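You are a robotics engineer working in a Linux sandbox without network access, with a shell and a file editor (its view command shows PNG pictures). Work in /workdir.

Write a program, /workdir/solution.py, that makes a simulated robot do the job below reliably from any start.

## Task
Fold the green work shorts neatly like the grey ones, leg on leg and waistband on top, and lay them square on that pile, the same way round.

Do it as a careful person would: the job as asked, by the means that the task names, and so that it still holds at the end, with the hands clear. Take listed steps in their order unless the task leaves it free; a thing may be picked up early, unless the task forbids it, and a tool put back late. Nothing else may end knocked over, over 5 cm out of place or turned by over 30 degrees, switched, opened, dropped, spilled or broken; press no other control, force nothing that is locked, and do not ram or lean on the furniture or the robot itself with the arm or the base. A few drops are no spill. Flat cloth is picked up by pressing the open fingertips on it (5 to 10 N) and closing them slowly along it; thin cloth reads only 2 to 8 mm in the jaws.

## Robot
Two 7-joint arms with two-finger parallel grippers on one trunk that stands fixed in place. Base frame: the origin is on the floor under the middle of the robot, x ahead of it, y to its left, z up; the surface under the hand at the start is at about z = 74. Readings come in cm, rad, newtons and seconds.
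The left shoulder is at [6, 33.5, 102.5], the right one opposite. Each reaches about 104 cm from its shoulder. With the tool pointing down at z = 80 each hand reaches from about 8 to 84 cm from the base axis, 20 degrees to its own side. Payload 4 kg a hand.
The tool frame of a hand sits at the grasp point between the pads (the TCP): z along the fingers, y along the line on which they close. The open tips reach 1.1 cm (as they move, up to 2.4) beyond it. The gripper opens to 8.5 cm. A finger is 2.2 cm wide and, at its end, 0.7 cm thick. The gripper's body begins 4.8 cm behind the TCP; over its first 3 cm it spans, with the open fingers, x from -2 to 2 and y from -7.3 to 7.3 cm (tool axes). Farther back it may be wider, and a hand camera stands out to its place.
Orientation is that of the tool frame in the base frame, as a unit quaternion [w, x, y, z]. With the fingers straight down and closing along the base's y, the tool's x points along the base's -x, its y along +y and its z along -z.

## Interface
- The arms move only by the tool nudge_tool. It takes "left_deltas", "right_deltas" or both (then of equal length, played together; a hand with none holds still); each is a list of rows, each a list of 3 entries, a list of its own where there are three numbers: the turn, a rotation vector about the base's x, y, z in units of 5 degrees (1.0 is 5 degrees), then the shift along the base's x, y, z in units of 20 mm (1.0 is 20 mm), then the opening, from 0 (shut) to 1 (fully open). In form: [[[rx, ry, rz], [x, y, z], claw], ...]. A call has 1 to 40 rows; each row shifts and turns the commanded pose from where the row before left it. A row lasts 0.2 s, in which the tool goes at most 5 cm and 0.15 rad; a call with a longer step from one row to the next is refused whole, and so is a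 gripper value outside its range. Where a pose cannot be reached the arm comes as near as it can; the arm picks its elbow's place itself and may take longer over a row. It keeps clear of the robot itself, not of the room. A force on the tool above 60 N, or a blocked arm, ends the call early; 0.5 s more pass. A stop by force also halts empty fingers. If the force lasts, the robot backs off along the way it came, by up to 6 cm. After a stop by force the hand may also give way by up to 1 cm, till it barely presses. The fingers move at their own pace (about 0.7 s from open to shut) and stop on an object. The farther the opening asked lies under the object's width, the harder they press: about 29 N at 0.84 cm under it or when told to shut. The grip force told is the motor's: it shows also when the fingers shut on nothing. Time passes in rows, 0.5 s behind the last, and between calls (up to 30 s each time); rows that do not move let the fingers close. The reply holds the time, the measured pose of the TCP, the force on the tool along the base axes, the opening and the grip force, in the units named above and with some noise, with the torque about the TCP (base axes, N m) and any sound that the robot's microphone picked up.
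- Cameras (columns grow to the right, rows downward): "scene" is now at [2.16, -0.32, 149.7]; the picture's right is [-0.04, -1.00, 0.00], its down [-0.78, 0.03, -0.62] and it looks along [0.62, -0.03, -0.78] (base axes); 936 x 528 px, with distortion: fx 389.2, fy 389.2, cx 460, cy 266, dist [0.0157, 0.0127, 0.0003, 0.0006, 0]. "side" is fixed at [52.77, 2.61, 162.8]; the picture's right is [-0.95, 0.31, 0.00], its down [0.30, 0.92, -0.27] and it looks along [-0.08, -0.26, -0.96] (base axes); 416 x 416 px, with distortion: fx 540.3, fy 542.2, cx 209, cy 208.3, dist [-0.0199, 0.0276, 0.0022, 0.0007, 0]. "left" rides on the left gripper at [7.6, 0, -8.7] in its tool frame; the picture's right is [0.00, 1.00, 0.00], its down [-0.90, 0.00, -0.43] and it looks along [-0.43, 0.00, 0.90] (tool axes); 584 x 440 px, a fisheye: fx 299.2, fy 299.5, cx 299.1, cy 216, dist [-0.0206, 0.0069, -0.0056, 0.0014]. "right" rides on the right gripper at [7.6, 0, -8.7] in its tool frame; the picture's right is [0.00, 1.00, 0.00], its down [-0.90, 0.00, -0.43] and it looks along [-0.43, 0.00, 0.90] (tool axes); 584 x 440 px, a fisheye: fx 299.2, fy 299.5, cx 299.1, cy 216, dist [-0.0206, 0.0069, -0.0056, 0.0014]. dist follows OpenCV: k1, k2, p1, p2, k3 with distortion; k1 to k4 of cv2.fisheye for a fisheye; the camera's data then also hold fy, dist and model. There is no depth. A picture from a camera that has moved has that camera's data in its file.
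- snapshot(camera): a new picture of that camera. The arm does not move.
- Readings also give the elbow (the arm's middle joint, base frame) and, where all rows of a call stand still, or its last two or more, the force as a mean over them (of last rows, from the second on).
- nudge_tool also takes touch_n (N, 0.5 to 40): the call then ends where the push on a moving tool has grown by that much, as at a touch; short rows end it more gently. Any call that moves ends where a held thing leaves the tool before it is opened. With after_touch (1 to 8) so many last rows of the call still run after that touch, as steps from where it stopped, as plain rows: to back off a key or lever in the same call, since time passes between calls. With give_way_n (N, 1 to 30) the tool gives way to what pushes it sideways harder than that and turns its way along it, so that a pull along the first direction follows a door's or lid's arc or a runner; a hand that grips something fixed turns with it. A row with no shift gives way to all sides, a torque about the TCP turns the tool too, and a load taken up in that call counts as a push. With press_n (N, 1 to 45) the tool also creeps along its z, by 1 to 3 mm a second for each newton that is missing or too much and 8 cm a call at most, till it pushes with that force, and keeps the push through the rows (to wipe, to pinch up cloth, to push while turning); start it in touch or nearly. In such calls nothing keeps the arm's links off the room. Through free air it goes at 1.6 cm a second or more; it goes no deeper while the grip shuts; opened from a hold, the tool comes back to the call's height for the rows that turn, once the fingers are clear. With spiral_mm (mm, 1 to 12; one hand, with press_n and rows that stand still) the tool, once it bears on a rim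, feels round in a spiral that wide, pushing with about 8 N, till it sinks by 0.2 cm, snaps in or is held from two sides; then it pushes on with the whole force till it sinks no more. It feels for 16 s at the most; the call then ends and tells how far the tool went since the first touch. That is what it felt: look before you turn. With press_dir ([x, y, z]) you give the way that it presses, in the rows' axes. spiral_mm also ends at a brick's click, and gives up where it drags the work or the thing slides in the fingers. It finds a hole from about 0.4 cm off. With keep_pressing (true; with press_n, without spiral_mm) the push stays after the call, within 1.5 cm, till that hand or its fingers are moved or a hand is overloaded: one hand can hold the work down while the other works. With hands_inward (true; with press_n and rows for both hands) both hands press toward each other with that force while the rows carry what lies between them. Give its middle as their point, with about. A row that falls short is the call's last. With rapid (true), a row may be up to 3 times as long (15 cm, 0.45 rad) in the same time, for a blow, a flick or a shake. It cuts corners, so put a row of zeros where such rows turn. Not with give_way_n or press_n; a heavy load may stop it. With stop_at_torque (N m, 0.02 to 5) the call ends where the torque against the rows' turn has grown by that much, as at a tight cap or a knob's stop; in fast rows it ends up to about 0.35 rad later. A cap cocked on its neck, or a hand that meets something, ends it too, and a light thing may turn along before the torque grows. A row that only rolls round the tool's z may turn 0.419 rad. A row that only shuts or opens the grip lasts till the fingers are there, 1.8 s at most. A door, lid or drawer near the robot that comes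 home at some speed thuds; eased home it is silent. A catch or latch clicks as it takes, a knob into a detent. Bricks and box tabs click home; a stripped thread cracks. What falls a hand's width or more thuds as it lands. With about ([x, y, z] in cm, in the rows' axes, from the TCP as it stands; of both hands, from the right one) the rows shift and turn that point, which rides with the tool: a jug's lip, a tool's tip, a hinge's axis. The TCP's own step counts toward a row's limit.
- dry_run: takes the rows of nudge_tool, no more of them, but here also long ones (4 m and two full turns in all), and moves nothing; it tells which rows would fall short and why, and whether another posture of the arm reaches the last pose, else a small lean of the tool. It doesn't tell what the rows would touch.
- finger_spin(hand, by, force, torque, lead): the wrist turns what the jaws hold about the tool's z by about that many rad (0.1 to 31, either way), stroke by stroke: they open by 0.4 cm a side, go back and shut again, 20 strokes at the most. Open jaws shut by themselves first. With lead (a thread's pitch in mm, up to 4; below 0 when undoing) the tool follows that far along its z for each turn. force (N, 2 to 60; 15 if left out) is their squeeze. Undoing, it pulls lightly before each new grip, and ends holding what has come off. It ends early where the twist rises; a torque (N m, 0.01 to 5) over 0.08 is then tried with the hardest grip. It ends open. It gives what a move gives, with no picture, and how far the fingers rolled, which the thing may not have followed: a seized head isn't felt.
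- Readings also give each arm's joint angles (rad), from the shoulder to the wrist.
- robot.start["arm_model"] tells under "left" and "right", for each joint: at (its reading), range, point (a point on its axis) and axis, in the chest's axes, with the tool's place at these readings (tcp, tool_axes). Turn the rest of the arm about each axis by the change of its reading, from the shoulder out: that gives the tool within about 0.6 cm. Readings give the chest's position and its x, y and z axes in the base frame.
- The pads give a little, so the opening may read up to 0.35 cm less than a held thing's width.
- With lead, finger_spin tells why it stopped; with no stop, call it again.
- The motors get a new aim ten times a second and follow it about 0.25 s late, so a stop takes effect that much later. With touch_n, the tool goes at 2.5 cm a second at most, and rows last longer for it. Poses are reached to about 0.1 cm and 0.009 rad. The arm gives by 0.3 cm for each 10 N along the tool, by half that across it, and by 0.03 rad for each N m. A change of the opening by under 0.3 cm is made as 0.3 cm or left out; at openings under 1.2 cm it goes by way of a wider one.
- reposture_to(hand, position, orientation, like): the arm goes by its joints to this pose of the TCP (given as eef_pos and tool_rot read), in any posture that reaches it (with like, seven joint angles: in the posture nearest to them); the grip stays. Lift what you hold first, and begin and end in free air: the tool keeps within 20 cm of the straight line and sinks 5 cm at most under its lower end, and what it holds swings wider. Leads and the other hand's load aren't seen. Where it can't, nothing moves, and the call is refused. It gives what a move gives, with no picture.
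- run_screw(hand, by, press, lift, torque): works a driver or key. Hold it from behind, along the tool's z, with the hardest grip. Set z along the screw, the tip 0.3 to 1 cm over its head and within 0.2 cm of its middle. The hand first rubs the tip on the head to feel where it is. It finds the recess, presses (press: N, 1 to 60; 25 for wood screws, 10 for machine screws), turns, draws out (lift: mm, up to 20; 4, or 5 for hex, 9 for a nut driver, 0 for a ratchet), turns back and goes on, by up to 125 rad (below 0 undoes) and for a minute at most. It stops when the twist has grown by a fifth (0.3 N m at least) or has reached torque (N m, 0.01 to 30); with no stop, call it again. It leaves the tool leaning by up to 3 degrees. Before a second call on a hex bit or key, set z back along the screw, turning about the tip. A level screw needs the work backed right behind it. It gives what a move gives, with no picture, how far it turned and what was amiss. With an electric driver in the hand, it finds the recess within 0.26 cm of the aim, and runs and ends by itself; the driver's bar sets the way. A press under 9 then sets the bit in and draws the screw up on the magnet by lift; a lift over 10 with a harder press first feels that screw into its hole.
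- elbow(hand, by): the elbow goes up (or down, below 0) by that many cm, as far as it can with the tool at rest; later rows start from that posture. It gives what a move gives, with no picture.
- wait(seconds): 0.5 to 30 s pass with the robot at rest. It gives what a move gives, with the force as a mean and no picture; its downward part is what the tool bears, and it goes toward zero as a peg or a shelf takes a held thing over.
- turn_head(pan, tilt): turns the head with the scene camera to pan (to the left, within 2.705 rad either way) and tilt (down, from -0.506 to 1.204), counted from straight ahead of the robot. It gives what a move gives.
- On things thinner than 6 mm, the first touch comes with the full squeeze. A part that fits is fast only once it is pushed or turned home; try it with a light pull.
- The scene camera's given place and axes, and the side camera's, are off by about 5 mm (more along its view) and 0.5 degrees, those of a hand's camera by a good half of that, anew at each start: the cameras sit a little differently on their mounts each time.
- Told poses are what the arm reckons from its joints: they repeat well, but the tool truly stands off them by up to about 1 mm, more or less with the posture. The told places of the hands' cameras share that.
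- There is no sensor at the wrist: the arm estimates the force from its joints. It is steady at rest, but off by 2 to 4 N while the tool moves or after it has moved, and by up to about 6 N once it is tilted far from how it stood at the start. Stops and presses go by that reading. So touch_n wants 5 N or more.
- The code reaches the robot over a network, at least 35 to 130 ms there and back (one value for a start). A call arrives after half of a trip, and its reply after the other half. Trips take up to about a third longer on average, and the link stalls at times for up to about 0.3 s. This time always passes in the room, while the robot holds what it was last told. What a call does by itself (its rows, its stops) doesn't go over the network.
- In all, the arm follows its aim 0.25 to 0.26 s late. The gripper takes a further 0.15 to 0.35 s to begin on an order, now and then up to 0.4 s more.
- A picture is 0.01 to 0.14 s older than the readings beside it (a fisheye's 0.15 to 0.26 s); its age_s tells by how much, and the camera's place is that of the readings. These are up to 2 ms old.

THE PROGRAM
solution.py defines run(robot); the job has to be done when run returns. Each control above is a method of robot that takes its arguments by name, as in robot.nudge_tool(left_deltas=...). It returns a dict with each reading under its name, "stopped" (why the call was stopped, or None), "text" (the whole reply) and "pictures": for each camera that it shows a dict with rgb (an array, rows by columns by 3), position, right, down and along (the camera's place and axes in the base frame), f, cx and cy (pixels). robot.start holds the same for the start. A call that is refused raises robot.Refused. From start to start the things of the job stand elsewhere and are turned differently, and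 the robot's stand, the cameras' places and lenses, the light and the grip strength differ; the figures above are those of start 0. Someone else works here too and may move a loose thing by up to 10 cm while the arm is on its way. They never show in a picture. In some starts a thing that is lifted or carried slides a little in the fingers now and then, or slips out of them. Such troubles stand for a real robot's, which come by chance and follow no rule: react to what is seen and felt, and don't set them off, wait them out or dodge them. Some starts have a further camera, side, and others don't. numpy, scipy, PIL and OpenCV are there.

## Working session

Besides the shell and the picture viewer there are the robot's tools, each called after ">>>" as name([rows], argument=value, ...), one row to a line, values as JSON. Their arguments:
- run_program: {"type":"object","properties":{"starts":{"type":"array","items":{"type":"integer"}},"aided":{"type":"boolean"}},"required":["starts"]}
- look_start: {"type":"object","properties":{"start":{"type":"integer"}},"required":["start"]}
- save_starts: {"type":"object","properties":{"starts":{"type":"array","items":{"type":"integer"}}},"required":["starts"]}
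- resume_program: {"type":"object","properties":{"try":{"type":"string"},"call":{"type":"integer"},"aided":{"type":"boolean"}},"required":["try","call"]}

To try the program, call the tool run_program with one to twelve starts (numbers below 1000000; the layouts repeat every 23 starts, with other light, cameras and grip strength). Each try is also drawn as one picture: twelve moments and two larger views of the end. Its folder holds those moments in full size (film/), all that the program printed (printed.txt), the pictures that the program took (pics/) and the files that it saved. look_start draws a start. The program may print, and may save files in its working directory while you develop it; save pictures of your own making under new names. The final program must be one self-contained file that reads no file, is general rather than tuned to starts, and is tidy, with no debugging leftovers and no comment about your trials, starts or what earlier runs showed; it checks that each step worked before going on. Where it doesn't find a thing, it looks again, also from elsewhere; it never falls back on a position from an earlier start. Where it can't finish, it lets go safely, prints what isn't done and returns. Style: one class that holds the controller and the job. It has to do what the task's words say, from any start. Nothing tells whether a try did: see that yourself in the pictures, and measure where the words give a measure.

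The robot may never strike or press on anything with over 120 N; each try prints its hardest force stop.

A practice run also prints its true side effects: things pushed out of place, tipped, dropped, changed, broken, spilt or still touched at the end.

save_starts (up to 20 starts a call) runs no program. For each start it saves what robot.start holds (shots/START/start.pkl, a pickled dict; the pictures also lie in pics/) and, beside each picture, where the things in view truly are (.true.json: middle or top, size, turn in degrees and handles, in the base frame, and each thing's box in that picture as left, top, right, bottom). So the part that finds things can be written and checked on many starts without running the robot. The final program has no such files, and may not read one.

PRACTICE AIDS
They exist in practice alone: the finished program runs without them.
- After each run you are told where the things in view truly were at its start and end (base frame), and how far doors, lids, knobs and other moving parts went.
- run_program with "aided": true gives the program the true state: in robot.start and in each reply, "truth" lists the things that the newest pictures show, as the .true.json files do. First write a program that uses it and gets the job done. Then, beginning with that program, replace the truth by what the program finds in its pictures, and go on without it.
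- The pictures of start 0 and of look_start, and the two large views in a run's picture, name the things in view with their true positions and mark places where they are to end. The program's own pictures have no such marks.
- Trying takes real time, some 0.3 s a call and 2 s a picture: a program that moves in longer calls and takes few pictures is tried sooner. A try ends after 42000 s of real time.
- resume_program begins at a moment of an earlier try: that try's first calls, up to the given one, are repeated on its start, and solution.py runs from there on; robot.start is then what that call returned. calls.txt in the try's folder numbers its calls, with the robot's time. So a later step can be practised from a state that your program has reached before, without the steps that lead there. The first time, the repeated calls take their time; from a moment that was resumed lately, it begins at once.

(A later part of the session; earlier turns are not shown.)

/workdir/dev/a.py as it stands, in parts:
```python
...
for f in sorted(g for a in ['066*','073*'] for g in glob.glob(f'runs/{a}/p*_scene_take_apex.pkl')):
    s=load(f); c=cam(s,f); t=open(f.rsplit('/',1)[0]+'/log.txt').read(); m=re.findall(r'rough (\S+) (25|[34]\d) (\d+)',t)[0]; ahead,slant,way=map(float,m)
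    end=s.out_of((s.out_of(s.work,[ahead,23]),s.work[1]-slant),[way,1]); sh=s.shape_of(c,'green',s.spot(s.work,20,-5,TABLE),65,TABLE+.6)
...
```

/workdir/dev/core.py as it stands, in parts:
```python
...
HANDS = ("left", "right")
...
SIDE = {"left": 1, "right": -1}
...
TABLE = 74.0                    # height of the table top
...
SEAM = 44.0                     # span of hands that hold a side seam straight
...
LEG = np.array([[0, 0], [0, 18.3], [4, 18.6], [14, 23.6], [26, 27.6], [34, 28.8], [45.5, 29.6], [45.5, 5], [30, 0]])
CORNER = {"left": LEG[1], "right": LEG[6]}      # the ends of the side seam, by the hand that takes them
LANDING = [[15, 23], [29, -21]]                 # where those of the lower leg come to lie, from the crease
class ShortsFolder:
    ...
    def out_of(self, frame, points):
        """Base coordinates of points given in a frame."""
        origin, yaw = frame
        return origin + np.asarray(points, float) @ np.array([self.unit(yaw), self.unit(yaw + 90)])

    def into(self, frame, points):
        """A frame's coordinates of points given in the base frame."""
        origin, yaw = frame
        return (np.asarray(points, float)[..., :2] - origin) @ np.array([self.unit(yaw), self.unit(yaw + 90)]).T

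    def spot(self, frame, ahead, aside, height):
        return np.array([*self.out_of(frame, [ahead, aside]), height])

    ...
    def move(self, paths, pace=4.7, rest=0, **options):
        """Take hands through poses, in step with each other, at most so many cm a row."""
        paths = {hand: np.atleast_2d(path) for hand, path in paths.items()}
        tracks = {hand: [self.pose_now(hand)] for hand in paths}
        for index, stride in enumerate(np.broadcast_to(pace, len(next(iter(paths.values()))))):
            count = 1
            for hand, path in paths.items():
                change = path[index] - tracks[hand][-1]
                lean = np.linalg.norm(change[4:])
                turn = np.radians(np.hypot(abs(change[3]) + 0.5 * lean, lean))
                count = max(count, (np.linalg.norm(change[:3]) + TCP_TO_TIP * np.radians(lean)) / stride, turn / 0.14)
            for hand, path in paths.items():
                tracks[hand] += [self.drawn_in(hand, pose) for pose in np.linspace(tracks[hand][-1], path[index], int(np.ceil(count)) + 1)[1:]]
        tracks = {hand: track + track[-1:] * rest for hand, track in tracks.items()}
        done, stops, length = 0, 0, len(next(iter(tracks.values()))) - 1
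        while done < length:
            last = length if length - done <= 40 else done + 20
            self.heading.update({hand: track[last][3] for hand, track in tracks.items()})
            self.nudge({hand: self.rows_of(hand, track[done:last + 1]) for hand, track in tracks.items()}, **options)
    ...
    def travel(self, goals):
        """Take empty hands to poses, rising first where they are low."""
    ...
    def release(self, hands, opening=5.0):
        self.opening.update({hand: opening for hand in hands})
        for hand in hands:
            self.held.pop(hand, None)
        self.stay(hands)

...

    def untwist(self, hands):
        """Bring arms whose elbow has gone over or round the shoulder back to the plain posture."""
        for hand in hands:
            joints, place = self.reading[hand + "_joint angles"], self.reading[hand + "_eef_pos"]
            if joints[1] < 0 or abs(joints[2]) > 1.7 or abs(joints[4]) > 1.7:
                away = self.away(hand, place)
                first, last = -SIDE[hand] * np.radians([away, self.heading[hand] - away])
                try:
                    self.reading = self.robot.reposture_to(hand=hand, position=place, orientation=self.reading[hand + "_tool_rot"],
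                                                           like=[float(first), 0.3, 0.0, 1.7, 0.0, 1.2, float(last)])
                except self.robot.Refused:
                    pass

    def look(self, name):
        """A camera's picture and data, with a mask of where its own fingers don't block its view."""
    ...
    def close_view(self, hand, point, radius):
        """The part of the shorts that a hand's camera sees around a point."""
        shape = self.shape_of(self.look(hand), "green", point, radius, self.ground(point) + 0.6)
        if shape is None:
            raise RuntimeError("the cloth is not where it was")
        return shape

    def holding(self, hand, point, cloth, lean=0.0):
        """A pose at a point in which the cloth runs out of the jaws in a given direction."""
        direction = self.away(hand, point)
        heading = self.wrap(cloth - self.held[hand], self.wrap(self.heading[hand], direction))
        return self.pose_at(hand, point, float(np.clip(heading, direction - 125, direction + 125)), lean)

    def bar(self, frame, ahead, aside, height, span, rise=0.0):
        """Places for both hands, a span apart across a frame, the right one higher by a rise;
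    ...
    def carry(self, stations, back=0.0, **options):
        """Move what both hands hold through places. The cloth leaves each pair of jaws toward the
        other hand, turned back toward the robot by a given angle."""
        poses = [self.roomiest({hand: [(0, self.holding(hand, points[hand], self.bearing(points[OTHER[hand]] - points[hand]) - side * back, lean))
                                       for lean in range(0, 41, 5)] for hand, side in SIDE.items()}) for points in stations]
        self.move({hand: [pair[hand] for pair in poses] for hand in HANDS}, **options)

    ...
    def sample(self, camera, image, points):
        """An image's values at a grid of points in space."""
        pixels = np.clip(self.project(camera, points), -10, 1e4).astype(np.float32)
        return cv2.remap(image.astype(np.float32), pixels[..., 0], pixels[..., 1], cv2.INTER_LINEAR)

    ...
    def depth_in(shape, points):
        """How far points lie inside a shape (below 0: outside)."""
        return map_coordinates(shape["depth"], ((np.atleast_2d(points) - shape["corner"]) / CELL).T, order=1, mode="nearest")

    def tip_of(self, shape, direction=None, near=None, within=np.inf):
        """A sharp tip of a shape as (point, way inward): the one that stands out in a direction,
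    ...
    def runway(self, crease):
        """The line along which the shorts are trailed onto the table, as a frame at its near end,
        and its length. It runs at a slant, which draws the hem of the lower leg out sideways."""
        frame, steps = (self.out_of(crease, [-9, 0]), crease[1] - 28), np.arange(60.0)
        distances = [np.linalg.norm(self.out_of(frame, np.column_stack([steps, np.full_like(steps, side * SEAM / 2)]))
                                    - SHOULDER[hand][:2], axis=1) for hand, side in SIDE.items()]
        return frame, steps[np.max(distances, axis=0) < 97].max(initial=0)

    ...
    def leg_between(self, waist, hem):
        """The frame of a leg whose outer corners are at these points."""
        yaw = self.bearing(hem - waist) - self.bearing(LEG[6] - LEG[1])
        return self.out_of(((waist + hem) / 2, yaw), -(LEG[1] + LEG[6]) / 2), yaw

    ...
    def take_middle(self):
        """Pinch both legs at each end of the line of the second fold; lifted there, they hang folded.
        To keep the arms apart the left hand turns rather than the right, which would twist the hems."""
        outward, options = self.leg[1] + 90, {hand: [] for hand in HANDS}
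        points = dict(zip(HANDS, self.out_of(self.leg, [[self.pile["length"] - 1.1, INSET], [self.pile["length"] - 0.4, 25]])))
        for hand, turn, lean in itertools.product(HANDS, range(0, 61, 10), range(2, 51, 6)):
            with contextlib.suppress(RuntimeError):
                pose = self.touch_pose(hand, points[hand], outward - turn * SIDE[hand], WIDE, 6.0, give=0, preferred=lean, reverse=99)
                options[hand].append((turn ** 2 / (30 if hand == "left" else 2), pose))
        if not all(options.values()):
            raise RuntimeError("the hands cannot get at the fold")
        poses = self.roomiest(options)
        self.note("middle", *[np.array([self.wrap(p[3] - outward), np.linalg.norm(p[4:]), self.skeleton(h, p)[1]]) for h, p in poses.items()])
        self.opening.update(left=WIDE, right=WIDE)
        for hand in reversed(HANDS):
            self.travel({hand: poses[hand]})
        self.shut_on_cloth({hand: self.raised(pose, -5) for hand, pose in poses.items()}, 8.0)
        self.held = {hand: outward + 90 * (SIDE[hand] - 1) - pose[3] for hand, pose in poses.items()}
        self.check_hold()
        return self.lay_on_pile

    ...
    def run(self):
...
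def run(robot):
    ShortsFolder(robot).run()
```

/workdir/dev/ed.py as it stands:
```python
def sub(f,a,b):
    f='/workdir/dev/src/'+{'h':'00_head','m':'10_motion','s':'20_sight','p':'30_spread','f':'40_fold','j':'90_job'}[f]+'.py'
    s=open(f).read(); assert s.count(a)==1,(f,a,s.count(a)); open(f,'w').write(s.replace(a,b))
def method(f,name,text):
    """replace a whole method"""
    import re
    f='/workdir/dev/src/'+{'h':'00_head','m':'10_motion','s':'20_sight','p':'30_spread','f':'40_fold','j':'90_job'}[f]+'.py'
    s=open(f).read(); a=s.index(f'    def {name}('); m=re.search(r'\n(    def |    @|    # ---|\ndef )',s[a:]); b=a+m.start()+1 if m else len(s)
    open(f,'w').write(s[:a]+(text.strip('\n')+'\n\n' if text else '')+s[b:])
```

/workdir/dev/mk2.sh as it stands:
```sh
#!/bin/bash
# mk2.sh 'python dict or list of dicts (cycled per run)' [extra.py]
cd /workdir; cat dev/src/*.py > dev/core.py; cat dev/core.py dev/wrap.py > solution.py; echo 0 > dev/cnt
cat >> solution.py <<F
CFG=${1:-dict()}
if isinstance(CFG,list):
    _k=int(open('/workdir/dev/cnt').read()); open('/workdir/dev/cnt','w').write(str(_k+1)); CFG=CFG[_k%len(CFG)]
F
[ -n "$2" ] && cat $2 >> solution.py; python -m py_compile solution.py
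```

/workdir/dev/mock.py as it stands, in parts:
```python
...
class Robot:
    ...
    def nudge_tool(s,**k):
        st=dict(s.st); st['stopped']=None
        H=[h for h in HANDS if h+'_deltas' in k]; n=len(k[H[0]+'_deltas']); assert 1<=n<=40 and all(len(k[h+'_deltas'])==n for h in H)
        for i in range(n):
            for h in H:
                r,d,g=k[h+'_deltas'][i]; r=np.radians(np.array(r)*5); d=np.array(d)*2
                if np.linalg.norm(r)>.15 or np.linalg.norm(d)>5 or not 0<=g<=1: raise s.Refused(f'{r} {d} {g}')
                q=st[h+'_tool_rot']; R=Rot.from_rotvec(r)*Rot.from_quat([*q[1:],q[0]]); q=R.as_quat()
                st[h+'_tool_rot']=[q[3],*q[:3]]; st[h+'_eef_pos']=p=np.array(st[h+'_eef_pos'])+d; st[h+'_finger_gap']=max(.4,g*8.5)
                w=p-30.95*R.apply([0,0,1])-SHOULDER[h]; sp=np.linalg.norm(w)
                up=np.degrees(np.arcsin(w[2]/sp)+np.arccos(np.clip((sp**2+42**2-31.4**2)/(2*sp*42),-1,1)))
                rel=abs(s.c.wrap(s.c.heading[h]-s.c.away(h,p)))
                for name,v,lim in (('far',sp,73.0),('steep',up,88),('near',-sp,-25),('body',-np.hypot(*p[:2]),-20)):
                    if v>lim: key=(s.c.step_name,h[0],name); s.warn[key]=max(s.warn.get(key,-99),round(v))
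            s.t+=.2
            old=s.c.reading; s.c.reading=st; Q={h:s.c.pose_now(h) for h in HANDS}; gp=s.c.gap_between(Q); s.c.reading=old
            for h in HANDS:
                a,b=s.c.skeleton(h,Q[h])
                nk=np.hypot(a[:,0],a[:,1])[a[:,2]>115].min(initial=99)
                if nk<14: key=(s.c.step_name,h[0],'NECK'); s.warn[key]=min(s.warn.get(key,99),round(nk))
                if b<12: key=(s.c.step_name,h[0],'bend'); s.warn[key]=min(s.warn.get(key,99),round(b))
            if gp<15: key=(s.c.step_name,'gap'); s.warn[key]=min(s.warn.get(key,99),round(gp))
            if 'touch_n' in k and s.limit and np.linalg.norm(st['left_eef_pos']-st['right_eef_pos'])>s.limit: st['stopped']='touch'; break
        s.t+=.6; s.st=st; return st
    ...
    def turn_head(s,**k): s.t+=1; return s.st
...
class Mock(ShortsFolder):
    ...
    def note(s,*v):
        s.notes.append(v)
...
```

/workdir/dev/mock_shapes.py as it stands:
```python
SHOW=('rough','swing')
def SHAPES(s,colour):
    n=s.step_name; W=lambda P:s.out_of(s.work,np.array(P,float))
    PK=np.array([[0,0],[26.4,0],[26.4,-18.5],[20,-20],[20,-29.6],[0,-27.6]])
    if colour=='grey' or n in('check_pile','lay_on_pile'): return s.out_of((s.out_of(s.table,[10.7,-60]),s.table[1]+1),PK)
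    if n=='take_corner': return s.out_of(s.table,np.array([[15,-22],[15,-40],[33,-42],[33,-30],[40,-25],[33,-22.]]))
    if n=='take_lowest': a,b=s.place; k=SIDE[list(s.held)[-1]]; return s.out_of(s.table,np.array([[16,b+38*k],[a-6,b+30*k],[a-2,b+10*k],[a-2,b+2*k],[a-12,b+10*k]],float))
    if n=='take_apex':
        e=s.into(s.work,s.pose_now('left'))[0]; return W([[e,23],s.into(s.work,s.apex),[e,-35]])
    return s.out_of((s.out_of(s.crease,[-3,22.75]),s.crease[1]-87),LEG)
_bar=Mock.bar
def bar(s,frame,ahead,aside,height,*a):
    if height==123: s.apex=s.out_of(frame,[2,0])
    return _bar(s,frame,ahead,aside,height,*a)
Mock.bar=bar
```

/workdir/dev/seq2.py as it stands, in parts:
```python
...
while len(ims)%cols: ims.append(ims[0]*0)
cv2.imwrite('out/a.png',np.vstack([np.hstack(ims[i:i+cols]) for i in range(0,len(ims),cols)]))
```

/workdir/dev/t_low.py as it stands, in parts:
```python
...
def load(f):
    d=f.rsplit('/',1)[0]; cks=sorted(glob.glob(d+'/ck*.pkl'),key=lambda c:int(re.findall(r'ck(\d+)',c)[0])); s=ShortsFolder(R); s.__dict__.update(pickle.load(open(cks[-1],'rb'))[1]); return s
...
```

```bash
cd /workdir; cp -r dev/src dev/src_v6; cd dev; cat > z.py <<'E'
from ed import *
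sub('m','''    def untwist(self, hands):
        """Bring arms whose elbow has gone over or round the shoulder back to the plain posture."""''','''    def untwist(self, hands, inward=1.7):
        """Bring arms whose elbow has gone over the shoulder, or too far in or out, back to the plain posture."""''')
sub('m','if joints[1] < 0 or abs(joints[2]) > 1.7 or','if joints[1] < 0 or not -1.7 < joints[2] < inward or')
sub('f','''        for hand in reversed(HANDS):
            self.travel({hand: poses[hand]})
''','''        self.travel({"right": poses["right"]})
        self.untwist(["right"], inward=0.1)
        self.travel({"left": poses["left"]})
''')
sub('m','turn / 0.14)','turn / (0.42 if "rapid" in options else 0.14))')
E
python z.py; cd ..; cat > dev/x_lay.py <<'E'
VARIANTS=[(1,0),(1,-7),(1,-13),(0,-7),(0,-13)]
def _hem(self,tag):
    C=np.array((getattr(self.robot,'truth',None) or {}).get('own_corners',np.zeros((4,3))))
    h=C[np.argmin(C[:2,2])]; w=C[2+np.argmin(C[2:,2])]
    self.note(tag,self.reading['clock']*1.0,np.array([*self.into(self.crease,h),h[2]-74]),np.array([*self.into(self.crease,w),w[2]-74]))
def _lay_leg(self):
    crease, (runway, far) = self.crease, self.runway(self.crease)
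    n=self.tries['lay_again']; k=int(abs(self.table[0][0])*100)
    swing,r=VARIANTS[(n+k)%5] if 0<n<=5 else (1,-10)
    def at(way, aside, yaw, z, rise=0):
        return self.bar((self.out_of(runway, [way, aside]), crease[1] + yaw), 0, 0, z, SEAM, rise)
    way=lambda p: self.into(runway,(p['left']+p['right'])/2)[0]
    top=at(min(far-1,48) if swing else 55,0.85*r,-28,137,r); land=at(way(top)-1 if swing else 54,0.85*r,-28,129,r); w=way(land)
    self.note('variant',swing,r,way(top),w)
    rest=[at(max(0.7*w,34),0.75*r,-28,121,r),at(18,0.2*r,-18,106,3+0.4*r),self.bar(crease,-9,0,TABLE+20,SEAM,10)]
    if r==0: self.carry([self.bar(self.work, 22, 0, 137, SEAM, 15)], back=80)
    if swing:
        self.carry([at(way(top)-17,0.85*r,-28,137,r)],back=80,rest=6); _hem(self,'pre')
        self.carry([top,land,rest[0]],back=80,pace=[6.8,4.7,4.7],rapid=True)
    else:
        self.carry([self.bar(self.work, 22, -5, 137, SEAM, r)], back=80,rest=2); _hem(self,'pre')
        self.carry([top,land,rest[0]],back=80)
    _hem(self,'landed')
    self.carry(rest[1:],back=80); _hem(self,'laid')
    if hasattr(self.robot,'truth'): self.turn_head(self.spot(self.work,20,-5,TABLE)); self.look('scene')
    self.leg = self.leg_between(*self.out_of(self.crease, LANDING))
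def _fold_legs(self):
    def go(left, right):
        self.move({hand: [self.holding(hand, self.spot(self.leg, down, out, TABLE + height), self.leg[1] - 90 + 45 * SIDE[hand])
                          for down, out, height in path] for hand, path in zip(HANDS, (left, right))}, pace=3)
    if self.tries['lay_again']<5 and self.reading['clock']<290 and hasattr(self.robot,'truth'): return self.take_seam
    corners = {hand: self.out_of(self.leg, CORNER[hand]) for hand in HANDS}
    go([(1.5, 0, 14), (1, 5, 13), (1, 9, 12)], [(45, 0, 25), (44.5, 8, 22), (44, 17, 18)])
    shapes = {hand: self.close_view(hand, corners[hand], 30) for hand in HANDS}
    waist, hem = (self.tip_of(shapes[hand], near=corners[hand], within=12)[0] for hand in HANDS)
    self.leg = self.leg_between(waist, hem)
    hem_line = self.depth_in(shapes["right"], self.out_of(self.leg, np.linspace(LEG[6], LEG[7], 7)[1:5]))
    self.note("close", self.into(self.crease, waist), self.into(self.crease, hem), np.linalg.norm(waist - hem), hem_line)
    if np.linalg.norm(waist - hem) < SEAM:
        return self.take_seam
    go([(1, 15.3, 6.5)] + [(1, 16.8, 1.6)] * 3, [(43.3, 25, 13), (39.5, 25.5, 11), (41, 27, 6), (44, 28, 1.6)])
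    self.release(HANDS)
    self.fallback = self.check_legs
    return self.check_legs
Dev.lay_leg = _lay_leg; Dev.fold_legs=_fold_legs
E
cat > dev/mockx.py <<'E'
import sys; sys.path.insert(0,'/workdir/dev')
from mock import *
Dev=Mock; exec(open(sys.argv[1]).read()); SHOW=('variant',)
for n in [int(a) for a in sys.argv[2:]] or range(23):
    r=Robot(n); c=Mock(r); r.c=c; c.n=n; c.notes=[]; c.seq=[]
    try: c.run()
    except SystemExit: pass
    print(n,f't={r.t:.0f}',c.seq[-1],*[np.round(np.hstack(v[1:5])).astype(int).tolist() for v in c.notes if v[0] in SHOW],*[f"{'.'.join(k) if isinstance(k,tuple) else k}={v}" for k,v in r.warn.items() if k[0] not in('take_middle','lay_on_pile')])
E
python - <<'E'
s=open('/workdir/dev/mock.py').read()
s=s.replace("if np.linalg.norm(r)>.15 or np.linalg.norm(d)>5 or","if np.linalg.norm(r)>.15*(1+2*('rapid' in k)) or np.linalg.norm(d)>5*(1+2*('rapid' in k)) or")
s=s.replace("                if b<12:","                wl=(s.c.into(s.c.table,a)[:,1]+s.c.table_width).min() if s.c.table else 99\n                if wl<14 and s.c.step_name!='lay_on_pile': key=(s.c.step_name,h[0],'wall'); s.warn[key]=min(s.warn.get(key,99),round(wl))\n                if b<12:")
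open('/workdir/dev/mock.py','w').write(s)
E
bash dev/mk2.sh "dict(fails=4,until=370)" dev/x_lay.py; python dev/mockx.py dev/x_lay.py
```

```text
0 t=139 check_pile [1, -10, 44, 43] [1, -7, 46, 45] check_pile.r.wall=14
1 t=140 check_pile [1, -10, 44, 43] [1, -7, 46, 45] check_pile.r.wall=13
2 t=142 check_pile [1, -10, 40, 39] [1, -7, 43, 42] check_pile.r.wall=12
3 t=139 check_pile [1, -10, 47, 46] [1, 0, 48, 47] turn_over.r.steep=88 check_pile.r.wall=12
4 t=139 check_pile [1, -10, 48, 47] [1, -7, 48, 47] check_pile.r.wall=13
5 t=140 check_pile [1, -10, 48, 47] [1, -7, 48, 47]
6 t=138 check_pile [1, -10, 45, 44] [0, -13, 44, 49] turn_over.r.steep=107 lay_again.r.wall=14 check_pile.r.wall=13
7 t=140 check_pile [1, -10, 47, 46] [0, -13, 45, 51] check_pile.r.wall=14
8 t=148 check_pile [1, -10, 30, 29] [1, -13, 26, 25] turn_over.r.steep=89 lay_again.r.steep=91 check_pile.r.wall=13
9 t=140 check_pile [1, -10, 48, 47] [1, 0, 48, 47] check_pile.r.wall=13
10 t=141 check_pile [1, -10, 41, 40] [1, -13, 38, 37] check_pile.r.wall=13
11 t=138 check_pile [1, -10, 48, 47] [1, -13, 46, 45] check_pile.r.wall=12
12 t=140 check_pile [1, -10, 47, 46] [0, -7, 49, 54]
13 t=140 check_pile [1, -10, 48, 47] [1, 0, 48, 47] check_pile.r.wall=12
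14 t=140 check_pile [1, -10, 43, 42] [1, -7, 46, 45] lay_again.r.steep=88 check_pile.r.wall=13
15 t=138 check_pile [1, -10, 47, 46] [1, -13, 46, 45] turn_over.r.steep=94 lay_again.r.steep=95 check_pile.r.wall=14
16 t=137 check_pile [1, -10, 48, 47] [1, -7, 48, 47] stretch.l.steep=90 turn_over.r.steep=98 lay_again.r.steep=98 check_pile.r.wall=11
17 t=137 check_pile [1, -10, 46, 45] [1, 0, 48, 47] turn_over.r.steep=101 lay_again.r.steep=97
18 t=140 check_pile [1, -10, 48, 47] [0, -7, 54, 54] stretch.l.steep=91
19 t=141 check_pile [1, -10, 34, 33] [0, -7, 37, 43] turn_over.r.steep=95 check_pile.r.wall=12
20 t=140 check_pile [1, -10, 38, 37] [1, 0, 45, 44] check_pile.r.wall=14
21 t=139 check_pile [1, -10, 37, 36] [0, -7, 39, 44] turn_over.r.steep=97 check_pile.r.wall=12
22 t=140 check_pile [1, -10, 36, 35] [1, -13, 33, 32] survey.r.steep=103 check_pile.r.wall=11
```

```bash
cd /workdir; python - <<'E'
s=open('dev/x_lay.py').read()
s=s.replace("top=at(min(far-1,48) if swing else 55,0.85*r,-28,137,r); land=at(way(top)-1 if swing else 54,0.85*r,-28,129,r); w=way(land)","top=at(48 if swing else 55,0.85*r,-28,136,r); land=at(min(48,way(top)+4) if swing else 54,0.85*r,-28,129,r); w=way(land)")
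s=s.replace("at(way(top)-17,0.85*r,-28,137,r)","at(way(top)-16,0.4*r,-14,137,r)").replace("pace=[6.8,4.7,4.7]","pace=[7.6,4.7,4.7]").replace("max(0.7*w,34)","max(0.7*w,min(34,w-4))")
open('dev/x_lay.py','w').write(s)
s=open('dev/mock.py').read().replace("if wl<14 and s.c.step_name!='lay_on_pile'","if wl<14 and s.c.step_name not in('lay_on_pile','check_pile')"); open('dev/mock.py','w').write(s)
E
bash dev/mk2.sh "dict(fails=4,until=365)" dev/x_lay.py; python dev/mockx.py dev/x_lay.py
```

```text
0 t=139 check_pile [1, -10, 45, 48] [1, -7, 46, 48]
1 t=139 check_pile [1, -10, 45, 48] [1, -7, 47, 48]
2 t=142 check_pile [1, -10, 41, 45] [1, -7, 44, 48]
3 t=139 check_pile [1, -10, 48, 48] [1, 0, 48, 48]
4 t=138 check_pile [1, -10, 48, 48] [1, -7, 48, 48]
5 t=140 check_pile [1, -10, 48, 48] [1, -7, 48, 48]
6 t=138 check_pile [1, -10, 45, 48] [0, -13, 44, 49] turn_over.r.steep=95 lay_again.r.wall=14
7 t=139 check_pile [1, -10, 48, 48] [0, -13, 46, 51]
8 t=148 check_pile [1, -10, 30, 34] [1, -13, 27, 31] lay_again.r.steep=88
9 t=140 check_pile [1, -10, 48, 48] [1, 0, 48, 48]
10 t=141 check_pile [1, -10, 42, 46] [1, -13, 39, 43]
11 t=138 check_pile [1, -10, 48, 48] [1, -13, 47, 48]
12 t=139 check_pile [1, -10, 48, 48] [0, -7, 50, 54]
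13 t=139 check_pile [1, -10, 48, 48] [1, 0, 48, 48]
14 t=140 check_pile [1, -10, 44, 48] [1, -7, 46, 48] lay_again.r.steep=88
15 t=138 check_pile [1, -10, 48, 48] [1, -13, 47, 48]
16 t=137 check_pile [1, -10, 48, 48] [1, -7, 48, 48] stretch.l.steep=90
17 t=137 check_pile [1, -10, 46, 48] [1, 0, 48, 48] turn_over.r.steep=91 lay_again.r.steep=88
18 t=139 check_pile [1, -10, 48, 48] [0, -7, 55, 54] stretch.l.steep=91
19 t=141 check_pile [1, -10, 35, 39] [0, -7, 38, 43] turn_over.r.steep=89
20 t=141 check_pile [1, -10, 38, 42] [1, 0, 46, 48]
21 t=139 check_pile [1, -10, 37, 41] [0, -7, 39, 44] turn_over.r.steep=91
22 t=141 check_pile [1, -10, 37, 41] [1, -13, 34, 38] survey.r.steep=103
```

>>> run_program(starts=[23,97,65,90,123,56,55,26,37,36,29,45], aided=true)

```text
start 23: the program ran to its end; ended at 310 s after 162 calls; force stops 0; side effects: none; picture: runs/076_start23/film.png
truly, at the start (base frame, cm): green shorts middle [58.8, -9.6, 77.3], its own corners (two of the hem, then the upper outer ends) [[53.9, -9.7, 74.1], [57.1, -21.0, 74.1], [68.1, -19.9, 74.4], [67.2, -4.8, 74.3]], the middle of its top edge [62.6, -16.6, 74.1], 19% lying open; notched end middle [48.2, 39.4, 82.5], turned -84.0 degrees; plain end middle [47.7, 44.2, 82.5], turned -84.0 degrees; sample box middle [66.5, 41.8, 82.6], turned -84.0 degrees; folded grey shorts middle [64.0, -49.4, 76.4], turned -83.0 degrees; folded grey shorts middle [62.3, -51.0, 74.8], turned -85.0 degrees
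truly, at the end (base frame, cm): green shorts middle [63.7, -47.9, 78.2], its own corners (two of the hem, then the upper outer ends) [[74.4, -62.9, 78.6], [70.0, -62.6, 77.3], [79.1, -51.1, 79.5], [78.4, -51.5, 78.4]], the middle of its top edge [76.6, -33.5, 78.1], 30% lying open; notched end middle [48.2, 39.4, 82.5], turned -84.0 degrees; plain end middle [47.7, 44.2, 82.5], turned -84.0 degrees; folded grey shorts middle [64.0, -49.4, 76.4], turned -83.0 degrees; folded grey shorts middle [62.3, -51.0, 74.8], turned -85.0 degrees; sample box middle [66.5, 41.8, 82.6], turned -84.0 degrees; plywood back middle [47.2, 62.4, 81.1], turned -84.0 degrees

start 97: the program ran to its end; ended at 381 s after 203 calls; force stops 0; side effects: ws shorts is still touched; picture: runs/076_start97/film.png
truly, at the start (base frame, cm): green shorts middle [62.2, 38.5, 77.3], its own corners (two of the hem, then the upper outer ends) [[57.3, 37.9, 74.1], [61.6, 26.9, 74.1], [72.4, 29.1, 74.4], [70.1, 44.1, 74.3]], the middle of its top edge [66.7, 31.9, 74.1], 18% lying open; notched end middle [35.9, 70.8, 82.5], turned -57.0 degrees; plain end middle [33.3, 74.8, 82.5], turned -57.0 degrees; sample box middle [51.3, 81.1, 82.6], turned -57.0 degrees
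truly, at the end (base frame, cm): green shorts middle [87.8, 0.2, 78.6], its own corners (two of the hem, then the upper outer ends) [[99.5, -9.4, 78.3], [99.7, -5.5, 79.4], [101.0, 3.0, 77.3], [102.8, 4.0, 79.0]], the middle of its top edge [94.5, 18.4, 79.0], 28% lying open; folded grey shorts middle [89.6, -1.7, 76.4], turned -56.0 degrees; folded grey shorts middle [88.9, -3.9, 74.8], turned -59.0 degrees; notched end middle [35.9, 70.8, 82.5], turned -57.0 degrees; sample box middle [51.3, 81.1, 82.6], turned -57.0 degrees; plywood back middle [24.8, 90.9, 81.1], turned -57.0 degrees
The folded shorts are off the pile's edges.

start 65: the program ran to its end; ended at 374 s after 191 calls; force stops 0; side effects: ws shorts is still touched; picture: runs/076_start65/film.png
truly, at the start (base frame, cm): green shorts middle [51.5, -25.6, 77.3], its own corners (two of the hem, then the upper outer ends) [[47.5, -22.9, 74.1], [43.6, -34.0, 74.1], [53.2, -39.4, 74.4], [61.2, -26.5, 74.3]], the middle of its top edge [50.7, -33.5, 74.1], 18% lying open; notched end middle [53.6, 15.2, 82.5], turned -104.0 degrees; folded grey shorts middle [38.1, -73.6, 76.4], turned -103.0 degrees; plain end middle [54.8, 19.9, 82.5], turned -104.0 degrees; folded grey shorts middle [35.9, -74.6, 74.8], turned -105.0 degrees; sample box middle [71.7, 11.2, 82.6], turned -104.0 degrees
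truly, at the end (base frame, cm): green shorts middle [43.3, -11.7, 89.0], its own corners (two of the hem, then the upper outer ends) [[41.9, -6.4, 74.5], [37.3, -31.4, 74.1], [47.4, -0.4, 83.7], [46.8, -5.5, 113.7]], the middle of its top edge [44.2, -3.1, 99.5], 20% lying open; folded grey shorts middle [38.1, -73.7, 76.4], turned -103.0 degrees; folded grey shorts middle [35.9, -74.6, 74.8], turned -105.0 degrees; notched end middle [53.6, 15.2, 82.5], turned -104.0 degrees; plain end middle [54.8, 19.9, 82.5], turned -104.0 degrees
Setback: the cloth is not where it was.

start 90: the program ran to its end; ended at 365 s after 192 calls; force stops 0; side effects: none; picture: runs/076_start90/film.png
truly, at the start (base frame, cm): green shorts middle [59.9, -25.5, 77.3], its own corners (two of the hem, then the upper outer ends) [[55.4, -23.5, 74.1], [53.5, -35.1, 74.1], [63.8, -38.8, 74.4], [69.5, -24.8, 74.3]], the middle of its top edge [60.4, -33.4, 74.1], 19% lying open; notched end middle [56.0, 20.7, 82.5], turned -104.0 degrees; folded grey shorts middle [40.5, -68.2, 76.4], turned -103.0 degrees; plain end middle [57.1, 25.3, 82.5], turned -104.0 degrees; folded grey shorts middle [38.3, -69.1, 74.8], turned -105.0 degrees
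truly, at the end (base frame, cm): green shorts middle [40.8, -65.2, 78.2], its own corners (two of the hem, then the upper outer ends) [[42.1, -83.3, 77.5], [45.9, -83.2, 78.2], [55.3, -72.5, 77.6], [54.4, -73.2, 80.0]], the middle of its top edge [58.2, -55.3, 79.4], 31% lying open; notched end middle [56.0, 20.7, 82.5], turned -104.0 degrees; plain end middle [57.1, 25.3, 82.5], turned -104.0 degrees; folded grey shorts middle [40.5, -68.2, 76.4], turned -103.0 degrees; folded grey shorts middle [38.3, -69.1, 74.8], turned -105.0 degrees; sample box middle [74.0, 16.6, 82.6], turned -104.0 degrees; plywood back middle [62.9, 42.6, 81.1], turned -104.0 degrees

start 123: the program ran to its end; ended at 366 s after 209 calls; force stops 0; side effects: ws shorts is still touched; picture: runs/076_start123/film.png
truly, at the start (base frame, cm): green shorts middle [58.7, -36.0, 77.3], its own corners (two of the hem, then the upper outer ends) [[54.4, -33.7, 74.1], [51.7, -45.2, 74.1], [61.8, -49.5, 74.4], [68.3, -35.9, 74.3]], the middle of its top edge [58.6, -43.9, 74.1], 19% lying open; notched end middle [51.7, 8.8, 82.5], turned -99.0 degrees; plain end middle [52.5, 13.5, 82.5], turned -99.0 degrees; folded grey shorts middle [43.5, -81.0, 76.4], turned -98.0 degrees; sample box middle [70.0, 6.2, 82.6], turned -99.0 degrees; folded grey shorts middle [41.4, -82.2, 74.8], turned -101.0 degrees
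truly, at the end (base frame, cm): green shorts middle [56.5, -44.7, 82.5], its own corners (two of the hem, then the upper outer ends) [[38.8, -64.0, 110.7], [72.1, -30.1, 74.1], [70.4, -25.8, 75.0], [46.4, -48.1, 74.8]], the middle of its top edge [59.6, -35.6, 74.1], 31% lying open; sample box middle [70.0, 6.2, 82.6], turned -99.0 degrees; notched end middle [51.7, 8.8, 82.5], turned -99.0 degrees; folded grey shorts middle [43.9, -81.8, 76.4], turned -99.0 degrees; folded grey shorts middle [41.5, -82.2, 74.8], turned -101.0 degrees; plain end middle [52.5, 13.5, 82.5], turned -99.0 degrees
Setback: the right hand has no cloth.
Setback: the cloth is not where it was.
Setback: the right hand has no cloth.

start 56: the program ran to its end; ended at 320 s after 164 calls; force stops 0; side effects: none; picture: runs/076_start56/film.png
truly, at the start (base frame, cm): green shorts middle [55.3, -11.2, 77.3], its own corners (two of the hem, then the upper outer ends) [[50.5, -11.7, 74.1], [54.6, -22.7, 74.1], [65.4, -20.7, 74.4], [63.3, -5.7, 74.3]], the middle of its top edge [59.7, -17.8, 74.1], 18% lying open; notched end middle [43.8, 29.8, 82.5], turned -78.0 degrees; plain end middle [42.8, 34.5, 82.5], turned -78.0 degrees; sample box middle [61.8, 34.1, 82.6], turned -78.0 degrees
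truly, at the end (base frame, cm): green shorts middle [68.1, -55.3, 78.4], its own corners (two of the hem, then the upper outer ends) [[80.3, -69.8, 78.1], [76.5, -70.3, 77.7], [83.3, -56.0, 79.4], [83.3, -58.1, 78.4]], the middle of its top edge [79.5, -40.4, 77.6], 30% lying open; notched end middle [43.8, 29.8, 82.5], turned -78.0 degrees; plain end middle [42.8, 34.5, 82.5], turned -78.0 degrees; folded grey shorts middle [68.7, -56.9, 76.4], turned -77.0 degrees; folded grey shorts middle [67.1, -58.7, 74.8], turned -79.0 degrees; sample box middle [61.8, 34.1, 82.6], turned -78.0 degrees; plywood back middle [40.5, 52.5, 81.1], turned -78.0 degrees

start 55: the program ran to its end; ended at 309 s after 165 calls; force stops 0; side effects: none; picture: runs/076_start55/film.png
truly, at the start (base frame, cm): green shorts middle [56.8, 3.2, 77.3], its own corners (two of the hem, then the upper outer ends) [[52.0, 2.5, 74.1], [56.5, -8.4, 74.1], [67.2, -6.0, 74.4], [64.7, 8.9, 74.3]], the middle of its top edge [61.4, -3.3, 74.1], 19% lying open; notched end middle [39.2, 41.8, 82.5], turned -77.0 degrees; sample box middle [57.2, 46.3, 82.6], turned -77.0 degrees; plain end middle [38.2, 46.5, 82.5], turned -77.0 degrees
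truly, at the end (base frame, cm): green shorts middle [64.3, -44.0, 78.3], its own corners (two of the hem, then the upper outer ends) [[76.5, -57.3, 78.3], [71.8, -57.7, 78.1], [80.3, -45.6, 79.9], [80.2, -46.1, 77.7]], the middle of its top edge [76.4, -28.9, 77.9], 29% lying open; notched end middle [39.2, 41.8, 82.5], turned -77.0 degrees; plain end middle [38.2, 46.5, 82.5], turned -77.0 degrees; folded grey shorts middle [65.3, -44.5, 76.4], turned -76.0 degrees; folded grey shorts middle [63.8, -46.4, 74.8], turned -79.0 degrees; sample box middle [57.2, 46.3, 82.6], turned -77.0 degrees; plywood back middle [35.6, 64.5, 81.1], turned -77.0 degrees

start 26: the program ran to its end; ended at 378 s after 201 calls; force stops 0; side effects: ws shorts is still touched; picture: runs/076_start26/film.png
truly, at the start (base frame, cm): green shorts middle [58.3, -1.3, 77.3], its own corners (two of the hem, then the upper outer ends) [[53.4, -0.6, 74.1], [54.8, -12.3, 74.1], [65.8, -12.9, 74.4], [67.3, 2.1, 74.3]], the middle of its top edge [60.9, -8.8, 74.1], 19% lying open; notched end middle [47.0, 42.3, 82.5], turned -87.0 degrees; folded grey shorts middle [58.1, -47.2, 76.4], turned -86.0 degrees; folded grey shorts middle [56.3, -48.8, 74.8], turned -88.0 degrees; plain end middle [46.7, 47.0, 82.5], turned -87.0 degrees; sample box middle [65.4, 43.7, 82.6], turned -87.0 degrees
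truly, at the end (base frame, cm): green shorts middle [62.0, 1.6, 75.9], its own corners (two of the hem, then the upper outer ends) [[74.9, -9.9, 75.2], [72.6, -3.5, 74.8], [48.1, -19.5, 74.5], [70.4, 8.0, 77.7]], the middle of its top edge [58.7, -4.6, 77.8], 26% lying open; folded grey shorts middle [58.1, -47.3, 76.4], turned -86.0 degrees; folded grey shorts middle [56.3, -48.8, 74.8], turned -88.0 degrees
The folded shorts are off the pile's edges.

start 37: the program ran to its end; ended at 385 s after 201 calls; force stops 0; side effects: ws shorts is still touched; picture: runs/076_start37/film.png
truly, at the start (base frame, cm): green shorts middle [42.0, -10.2, 77.3], its own corners (two of the hem, then the upper outer ends) [[37.3, -8.9, 74.1], [37.1, -20.7, 74.1], [47.8, -22.8, 74.4], [51.4, -8.1, 74.3]], the middle of its top edge [43.6, -18.0, 74.1], 19% lying open; notched end middle [37.5, 30.5, 82.5], turned -91.0 degrees; folded grey shorts middle [41.8, -59.6, 76.4], turned -90.0 degrees; plain end middle [37.6, 35.3, 82.5], turned -91.0 degrees; folded grey shorts middle [39.9, -61.0, 74.8], turned -93.0 degrees; sample box middle [56.0, 30.5, 82.6], turned -91.0 degrees
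truly, at the end (base frame, cm): green shorts middle [49.3, -18.4, 76.1], its own corners (two of the hem, then the upper outer ends) [[70.4, -9.1, 74.2], [32.4, -43.0, 76.9], [62.6, -14.6, 77.8], [37.6, 4.2, 81.1]], the middle of its top edge [52.2, -7.1, 75.6], 48% lying open; notched end middle [37.5, 30.5, 82.5], turned -91.0 degrees; plain end middle [37.6, 35.3, 82.5], turned -91.0 degrees; sample box middle [56.0, 30.5, 82.6], turned -91.0 degrees
Setback: the cloth is not where it was.
Setback: the cloth is not where it was.

start 36: the program ran to its end; ended at 373 s after 195 calls; force stops 0; side effects: ws shorts is still touched; picture: runs/076_start36/film.png
truly, at the start (base frame, cm): green shorts middle [49.9, 5.1, 77.3], its own corners (two of the hem, then the upper outer ends) [[45.3, 6.6, 74.1], [44.7, -5.2, 74.1], [55.5, -7.6, 74.4], [59.4, 7.0, 74.3]], the middle of its top edge [51.4, -2.7, 74.1], 19% lying open; sample box middle [58.9, 49.7, 82.6], turned -85.0 degrees; notched end middle [40.5, 47.8, 82.5], turned -85.0 degrees; plain end middle [40.1, 52.6, 82.5], turned -85.0 degrees; folded grey shorts middle [54.0, -41.3, 76.4], turned -84.0 degrees; folded grey shorts middle [52.3, -43.0, 74.8], turned -87.0 degrees
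truly, at the end (base frame, cm): green shorts middle [45.0, -2.5, 81.5], its own corners (two of the hem, then the upper outer ends) [[72.6, -22.8, 75.4], [40.3, -23.3, 98.6], [35.0, 19.0, 89.0], [53.2, 19.8, 75.4]], the middle of its top edge [36.7, 17.7, 80.5], 53% lying open; notched end middle [40.5, 47.8, 82.5], turned -85.0 degrees; folded grey shorts middle [54.0, -41.3, 76.4], turned -84.0 degrees; folded grey shorts middle [52.3, -43.0, 74.8], turned -87.0 degrees; plain end middle [40.1, 52.6, 82.5], turned -85.0 degrees; sample box middle [58.9, 49.7, 82.6], turned -85.0 degrees
Setback: the cloth is not where it was.

start 29: the program ran to its end; ended at 361 s after 182 calls; force stops 0; side effects: none; picture: runs/076_start29/film.png
truly, at the start (base frame, cm): green shorts middle [62.7, 0.9, 77.3], its own corners (two of the hem, then the upper outer ends) [[58.1, 2.4, 74.1], [57.4, -9.4, 74.1], [68.1, -11.9, 74.4], [72.2, 2.7, 74.3]], the middle of its top edge [64.1, -6.9, 74.1], 19% lying open; notched end middle [65.2, 44.8, 82.5], turned -102.0 degrees; plain end middle [66.2, 49.5, 82.5], turned -102.0 degrees; folded grey shorts middle [53.4, -44.6, 76.4], turned -100.0 degrees; sample box middle [83.4, 41.5, 82.6], turned -102.0 degrees
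truly, at the end (base frame, cm): green shorts middle [54.0, -42.0, 78.4], its own corners (two of the hem, then the upper outer ends) [[55.4, -57.7, 78.6], [59.0, -58.6, 78.5], [67.2, -50.8, 77.1], [68.0, -48.4, 80.2]], the middle of its top edge [70.3, -31.8, 78.7], 29% lying open; notched end middle [65.2, 44.8, 82.5], turned -102.0 degrees; plain end middle [66.2, 49.5, 82.5], turned -102.0 degrees; folded grey shorts middle [53.4, -44.6, 76.4], turned -100.0 degrees; folded grey shorts middle [51.2, -45.7, 74.8], turned -103.0 degrees; sample box middle [83.4, 41.5, 82.6], turned -102.0 degrees; plywood back middle [71.3, 66.9, 81.1], turned -102.0 degrees
Setback: the cloth is not where it was.

start 45: the program ran to its end; ended at 379 s after 203 calls; force stops 0; side effects: ws shorts is still touched; picture: runs/076_start45/film.png
truly, at the start (base frame, cm): green shorts middle [54.2, -21.9, 77.3], its own corners (two of the hem, then the upper outer ends) [[50.0, -19.4, 74.1], [46.7, -30.7, 74.1], [56.6, -35.5, 74.4], [63.9, -22.2, 74.3]], the middle of its top edge [53.8, -29.8, 74.1], 19% lying open; folded grey shorts middle [48.1, -72.0, 76.4], turned -92.0 degrees; folded grey shorts middle [46.2, -73.4, 74.8], turned -94.0 degrees; notched end middle [46.3, 18.1, 82.5], turned -93.0 degrees; plain end middle [46.5, 22.9, 82.5], turned -93.0 degrees; sample box middle [64.8, 17.6, 82.6], turned -93.0 degrees
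truly, at the end (base frame, cm): green shorts middle [57.1, -31.1, 76.3], its own corners (two of the hem, then the upper outer ends) [[38.8, -51.3, 75.4], [81.3, -23.5, 74.8], [44.1, -6.5, 83.3], [56.0, -27.3, 74.8]], the middle of its top edge [54.4, -18.0, 75.0], 46% lying open; notched end middle [46.3, 18.1, 82.5], turned -93.0 degrees; plain end middle [46.5, 22.9, 82.5], turned -93.0 degrees; sample box middle [64.8, 17.6, 82.6], turned -93.0 degrees
Setback: the cloth is not where it was.
```

```bash
cd /workdir; cat > dev/t_var.py <<'E'
"""t_var.py run : per-variant table and montage of the laid states (crease frame)"""
import sys; sys.path.insert(0,'/workdir/dev')
from t_low import *
import collections
rows=collections.defaultdict(list)
for d in sorted(glob.glob(f'runs/{sys.argv[1]}_start*')):
    T=open(d+'/log.txt').read(); st=int(d.split('start')[1])
    for m in re.finditer(r'== (turn_over|lay_again) at call (\d+)[^\n]*\n\s+# variant ([^\n]*)\n(.*?)snap (p\d+) scene',T,re.S):
        g=lambda k:(re.findall(r'# '+k+r' ([-\d.]+) (\[[^\]]*\]) (\[[^\]]*\])',m[4]) or [None])[0]
        a,b,c=g('pre'),g('landed'),g('laid')
        if not c: continue
        v=m[3].split(); rows[(m[1][0],*v[:-2])].append((st,d,m[5],v[-2:],float(b[0])-float(a[0]),eval(a[1]),eval(b[1]),eval(c[1]),eval(c[2])))
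def tile(d,p,txt):
    f=glob.glob(f'{d}/{p}_*.pkl')[0]; s=load(f); c=pickle.load(open(f,'rb')); res=.3
    A,S=np.meshgrid(np.arange(42,-6,-res),np.arange(30,-36,-res),indexing='ij'); P=s.out_of(s.crease,np.dstack([A,S]))
    im=s.sample(c,c['rgb'],np.dstack([P,np.full_like(A,TABLE+.5)]))[:,:,::-1]; im=np.clip(255*(im*(185/np.percentile(im,85))/255)**.8,0,255).astype(np.uint8).copy()
    for k,q in enumerate(c['truth']['own_corners']):
        if q[2]<80: a,b=s.into(s.crease,q); cv2.circle(im,(int((30-b)/res),int((42-a)/res)),3,(0,0,255) if k<2 else (255,0,0),1)
    cv2.putText(im,txt,(3,12),0,.42,(0,0,255),1); return im
ims=[]
for k in sorted(rows):
    if len(sys.argv)>2 and not re.search(sys.argv[2],' '.join(k)): continue
    print(k)
    for st,d,p,w,dt,pre,land,hem,waist in rows[k]:
        print(f'  {st}({st%23}) {p} way {w[0]} {w[1]} dt {dt:.1f} prez {pre[2]:.0f} landed {np.round(land).astype(int).tolist()} hem {np.round(hem).astype(int).tolist()} waist {np.round(waist).astype(int).tolist()} d {np.linalg.norm(np.subtract(hem,waist)[:2]):.1f}')
        ims.append(tile(d,p,f"{' '.join(k)} s{st} {p}"))
while len(ims)%7: ims.append(ims[0]*0)
cv2.imwrite('out/a.png',np.vstack([np.hstack(ims[i:i+7]) for i in range(0,len(ims),7)]))
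E
python dev/t_var.py 076 '^l'
```

```text
Traceback (most recent call last):
  File "/workdir/dev/t_var.py", line 28, in <module>
    cv2.imwrite('out/a.png',np.vstack([np.hstack(ims[i:i+7]) for i in range(0,len(ims),7)]))
                            ~~~~~~~~~^^^^^^^^^^^^^^^^^^^^^^^^^^^^^^^^^^^^^^^^^^^^^^^^^^^^^^
    return _nx.concatenate(arrs, 0, dtype=dtype, casting=casting)
           ~~~~~~~~~~~~~~~^^^^^^^^^^^^^^^^^^^^^^^^^^^^^^^^^^^^^^^
ValueError: need at least one array to concatenate
```

View /workdir/out/a.png

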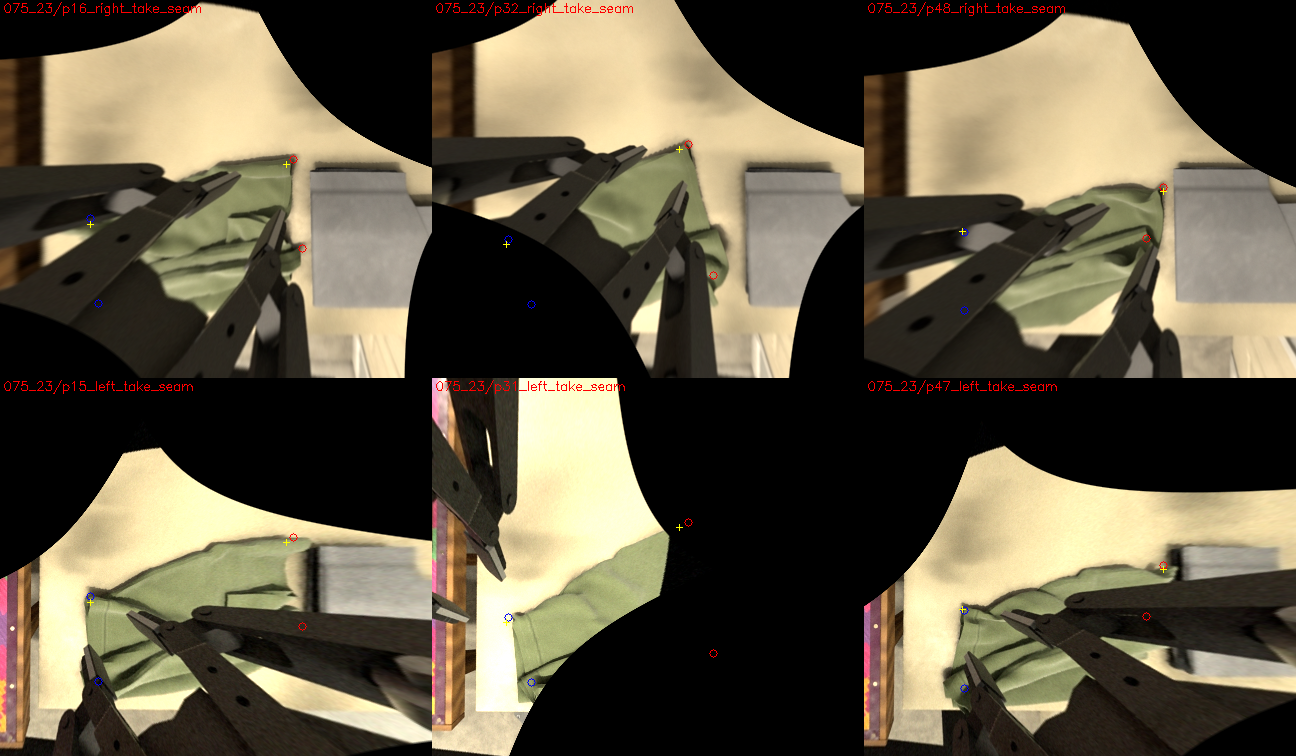

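```bash
cd /workdir; sed -n '/== turn_over/,+32p' runs/076_start23/log.txt | cut -c1-200
```

```text
== turn_over at call 50 t=93
   # variant 1 -10 46.0 48.0
  51 t=98/1492  l [62.9, -1.5, 143.3] F[-3, -3, -3] g0.28 r [60.6, -44.9, 133.9] F[-2, 3, 0] g0.32  
   # pre 97.5 [21.8, -11.6, 4.4] [24.2, 1.2, 35.4]
  52 t=100/1533  l [70.9, -7.0, 127.8] F[-3, -4, -2] g0.28 r [59.0, -48.6, 118.3] F[0, 3, 1] g0.32  
   # landed 100.2 [35.4, -25.4, 0.2] [33.8, -0.7, 19.8]
  53 t=104/1589  l [32.2, 10.0, 91.4] F[0, -4, 0] g0.28 r [40.0, -32.0, 101.3] F[-2, 5, -1] g0.36  
   # laid 103.8 [25.5, -24.0, 2.7] [14.1, 20.6, 1.6]
  54 t=105/1609   
  55 snap p14 scene [[41.1, -33.1, 99.9], [74.1, -28.4, 76.8], [54.9, 13.5, 75.6], [32.2, 9.6, 88.3]] 101.6
== take_seam at call 55 t=105
  56 t=107/1642  l [40.5, 10.3, 80.2] F[-2, -1, 0] g0.28 r [57.0, -27.5, 80.4] F[-2, 2, 1] g0.32  
  57 t=109/1665  l [40.4, 10.3, 80.2] F[-2, 0, 0] g4.96 r [57.0, -27.5, 80.5] F[-1, 2, 0] g5.04  
  58 t=112/1676  l [54.5, 15.3, 90.9] F[-2, 0, -1] g4.56 r [75.9, -24.3, 90.7] F[-1, 1, 0] g4.6  
  59 snap p15 left [[58.8, -29.2, 77.2], [74.2, -28.3, 76.7], [54.9, 13.5, 75.6], [37.5, 12.4, 77.0]] 78.5
  60 snap p16 right [[58.8, -29.2, 77.2], [74.2, -28.3, 76.7], [54.9, 13.5, 75.6], [37.5, 12.4, 77.0]] 78.5
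   # tip [55.2, 16.3] [54.8, 14.1] -122.2 [77.3, -25.1] [74.3, -27.9] 148.4
  61 t=114/1681  r [73.2, -27.1, 90.9] F[0, 0, -1] g4.6  
  62 snap p17 right [[58.8, -29.2, 77.2], [74.2, -28.3, 76.7], [54.9, 13.5, 75.6], [37.5, 12.4, 77.0]] 78.5
   # tip [74.3, -27.9] [74.3, -27.9] 147.4
  63 t=116/1685  l [54.1, 13.1, 81.9] F[-2, -1, 0] g4.6 r [73.3, -27.2, 81.9] F[-2, 2, 0] g4.6  
  64 t=117/1693  l [54.2, 13.0, 76.9] F[-2, -1, 0] g4.6 r [73.3, -27.2, 76.9] F[-1, 2, 0] g4.64  
  65 t=118/1713 P l [54.2, 13.0, 76.2] F[-1, -1, 6] g4.6 r [73.3, -27.2, 76.4] F[-4, 2, 5] g4.64  
  66 t=124/1806 P l [54.1, 13.0, 76.4] F[-4, 1, 7] g0.48 r [73.4, -27.3, 76.6] F[-2, 1, 7] g0.36  
  67 t=126/1831  l [54.1, 13.0, 80.0] F[-1, -1, -1] g0.44 r [73.2, -27.4, 79.9] F[-1, 0, 1] g0.32  
   # span 44.7
== lay_again at call 67 t=126
  68 t=129/1881  l [61.5, 14.2, 118.2] F[-1, -4, -2] g0.44 r [65.8, -28.4, 129.9] F[0, 0, -2] g0.28  
   # variant 0 -7 48.0 53.0
  69 t=132/1920  l [63.0, 10.3, 142.0] F[-2, -3, -3] g0.44 r [68.1, -33.2, 135.4] F[-1, 0, -3] g0.28  
   # pre 131.7 [16.3, -5.0, 4.1] [30.6, 23.3, 33.7]
  70 t=136/1983  l [74.6, -5.5, 126.1] F[-3, -1, -2] g0.4 r [62.3, -47.7, 119.8] F[0, 1, 0] g0.28  
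   # landed 136.0 [25.5, -24.6, 0.2] [42.4, -0.7, 17.5]
```

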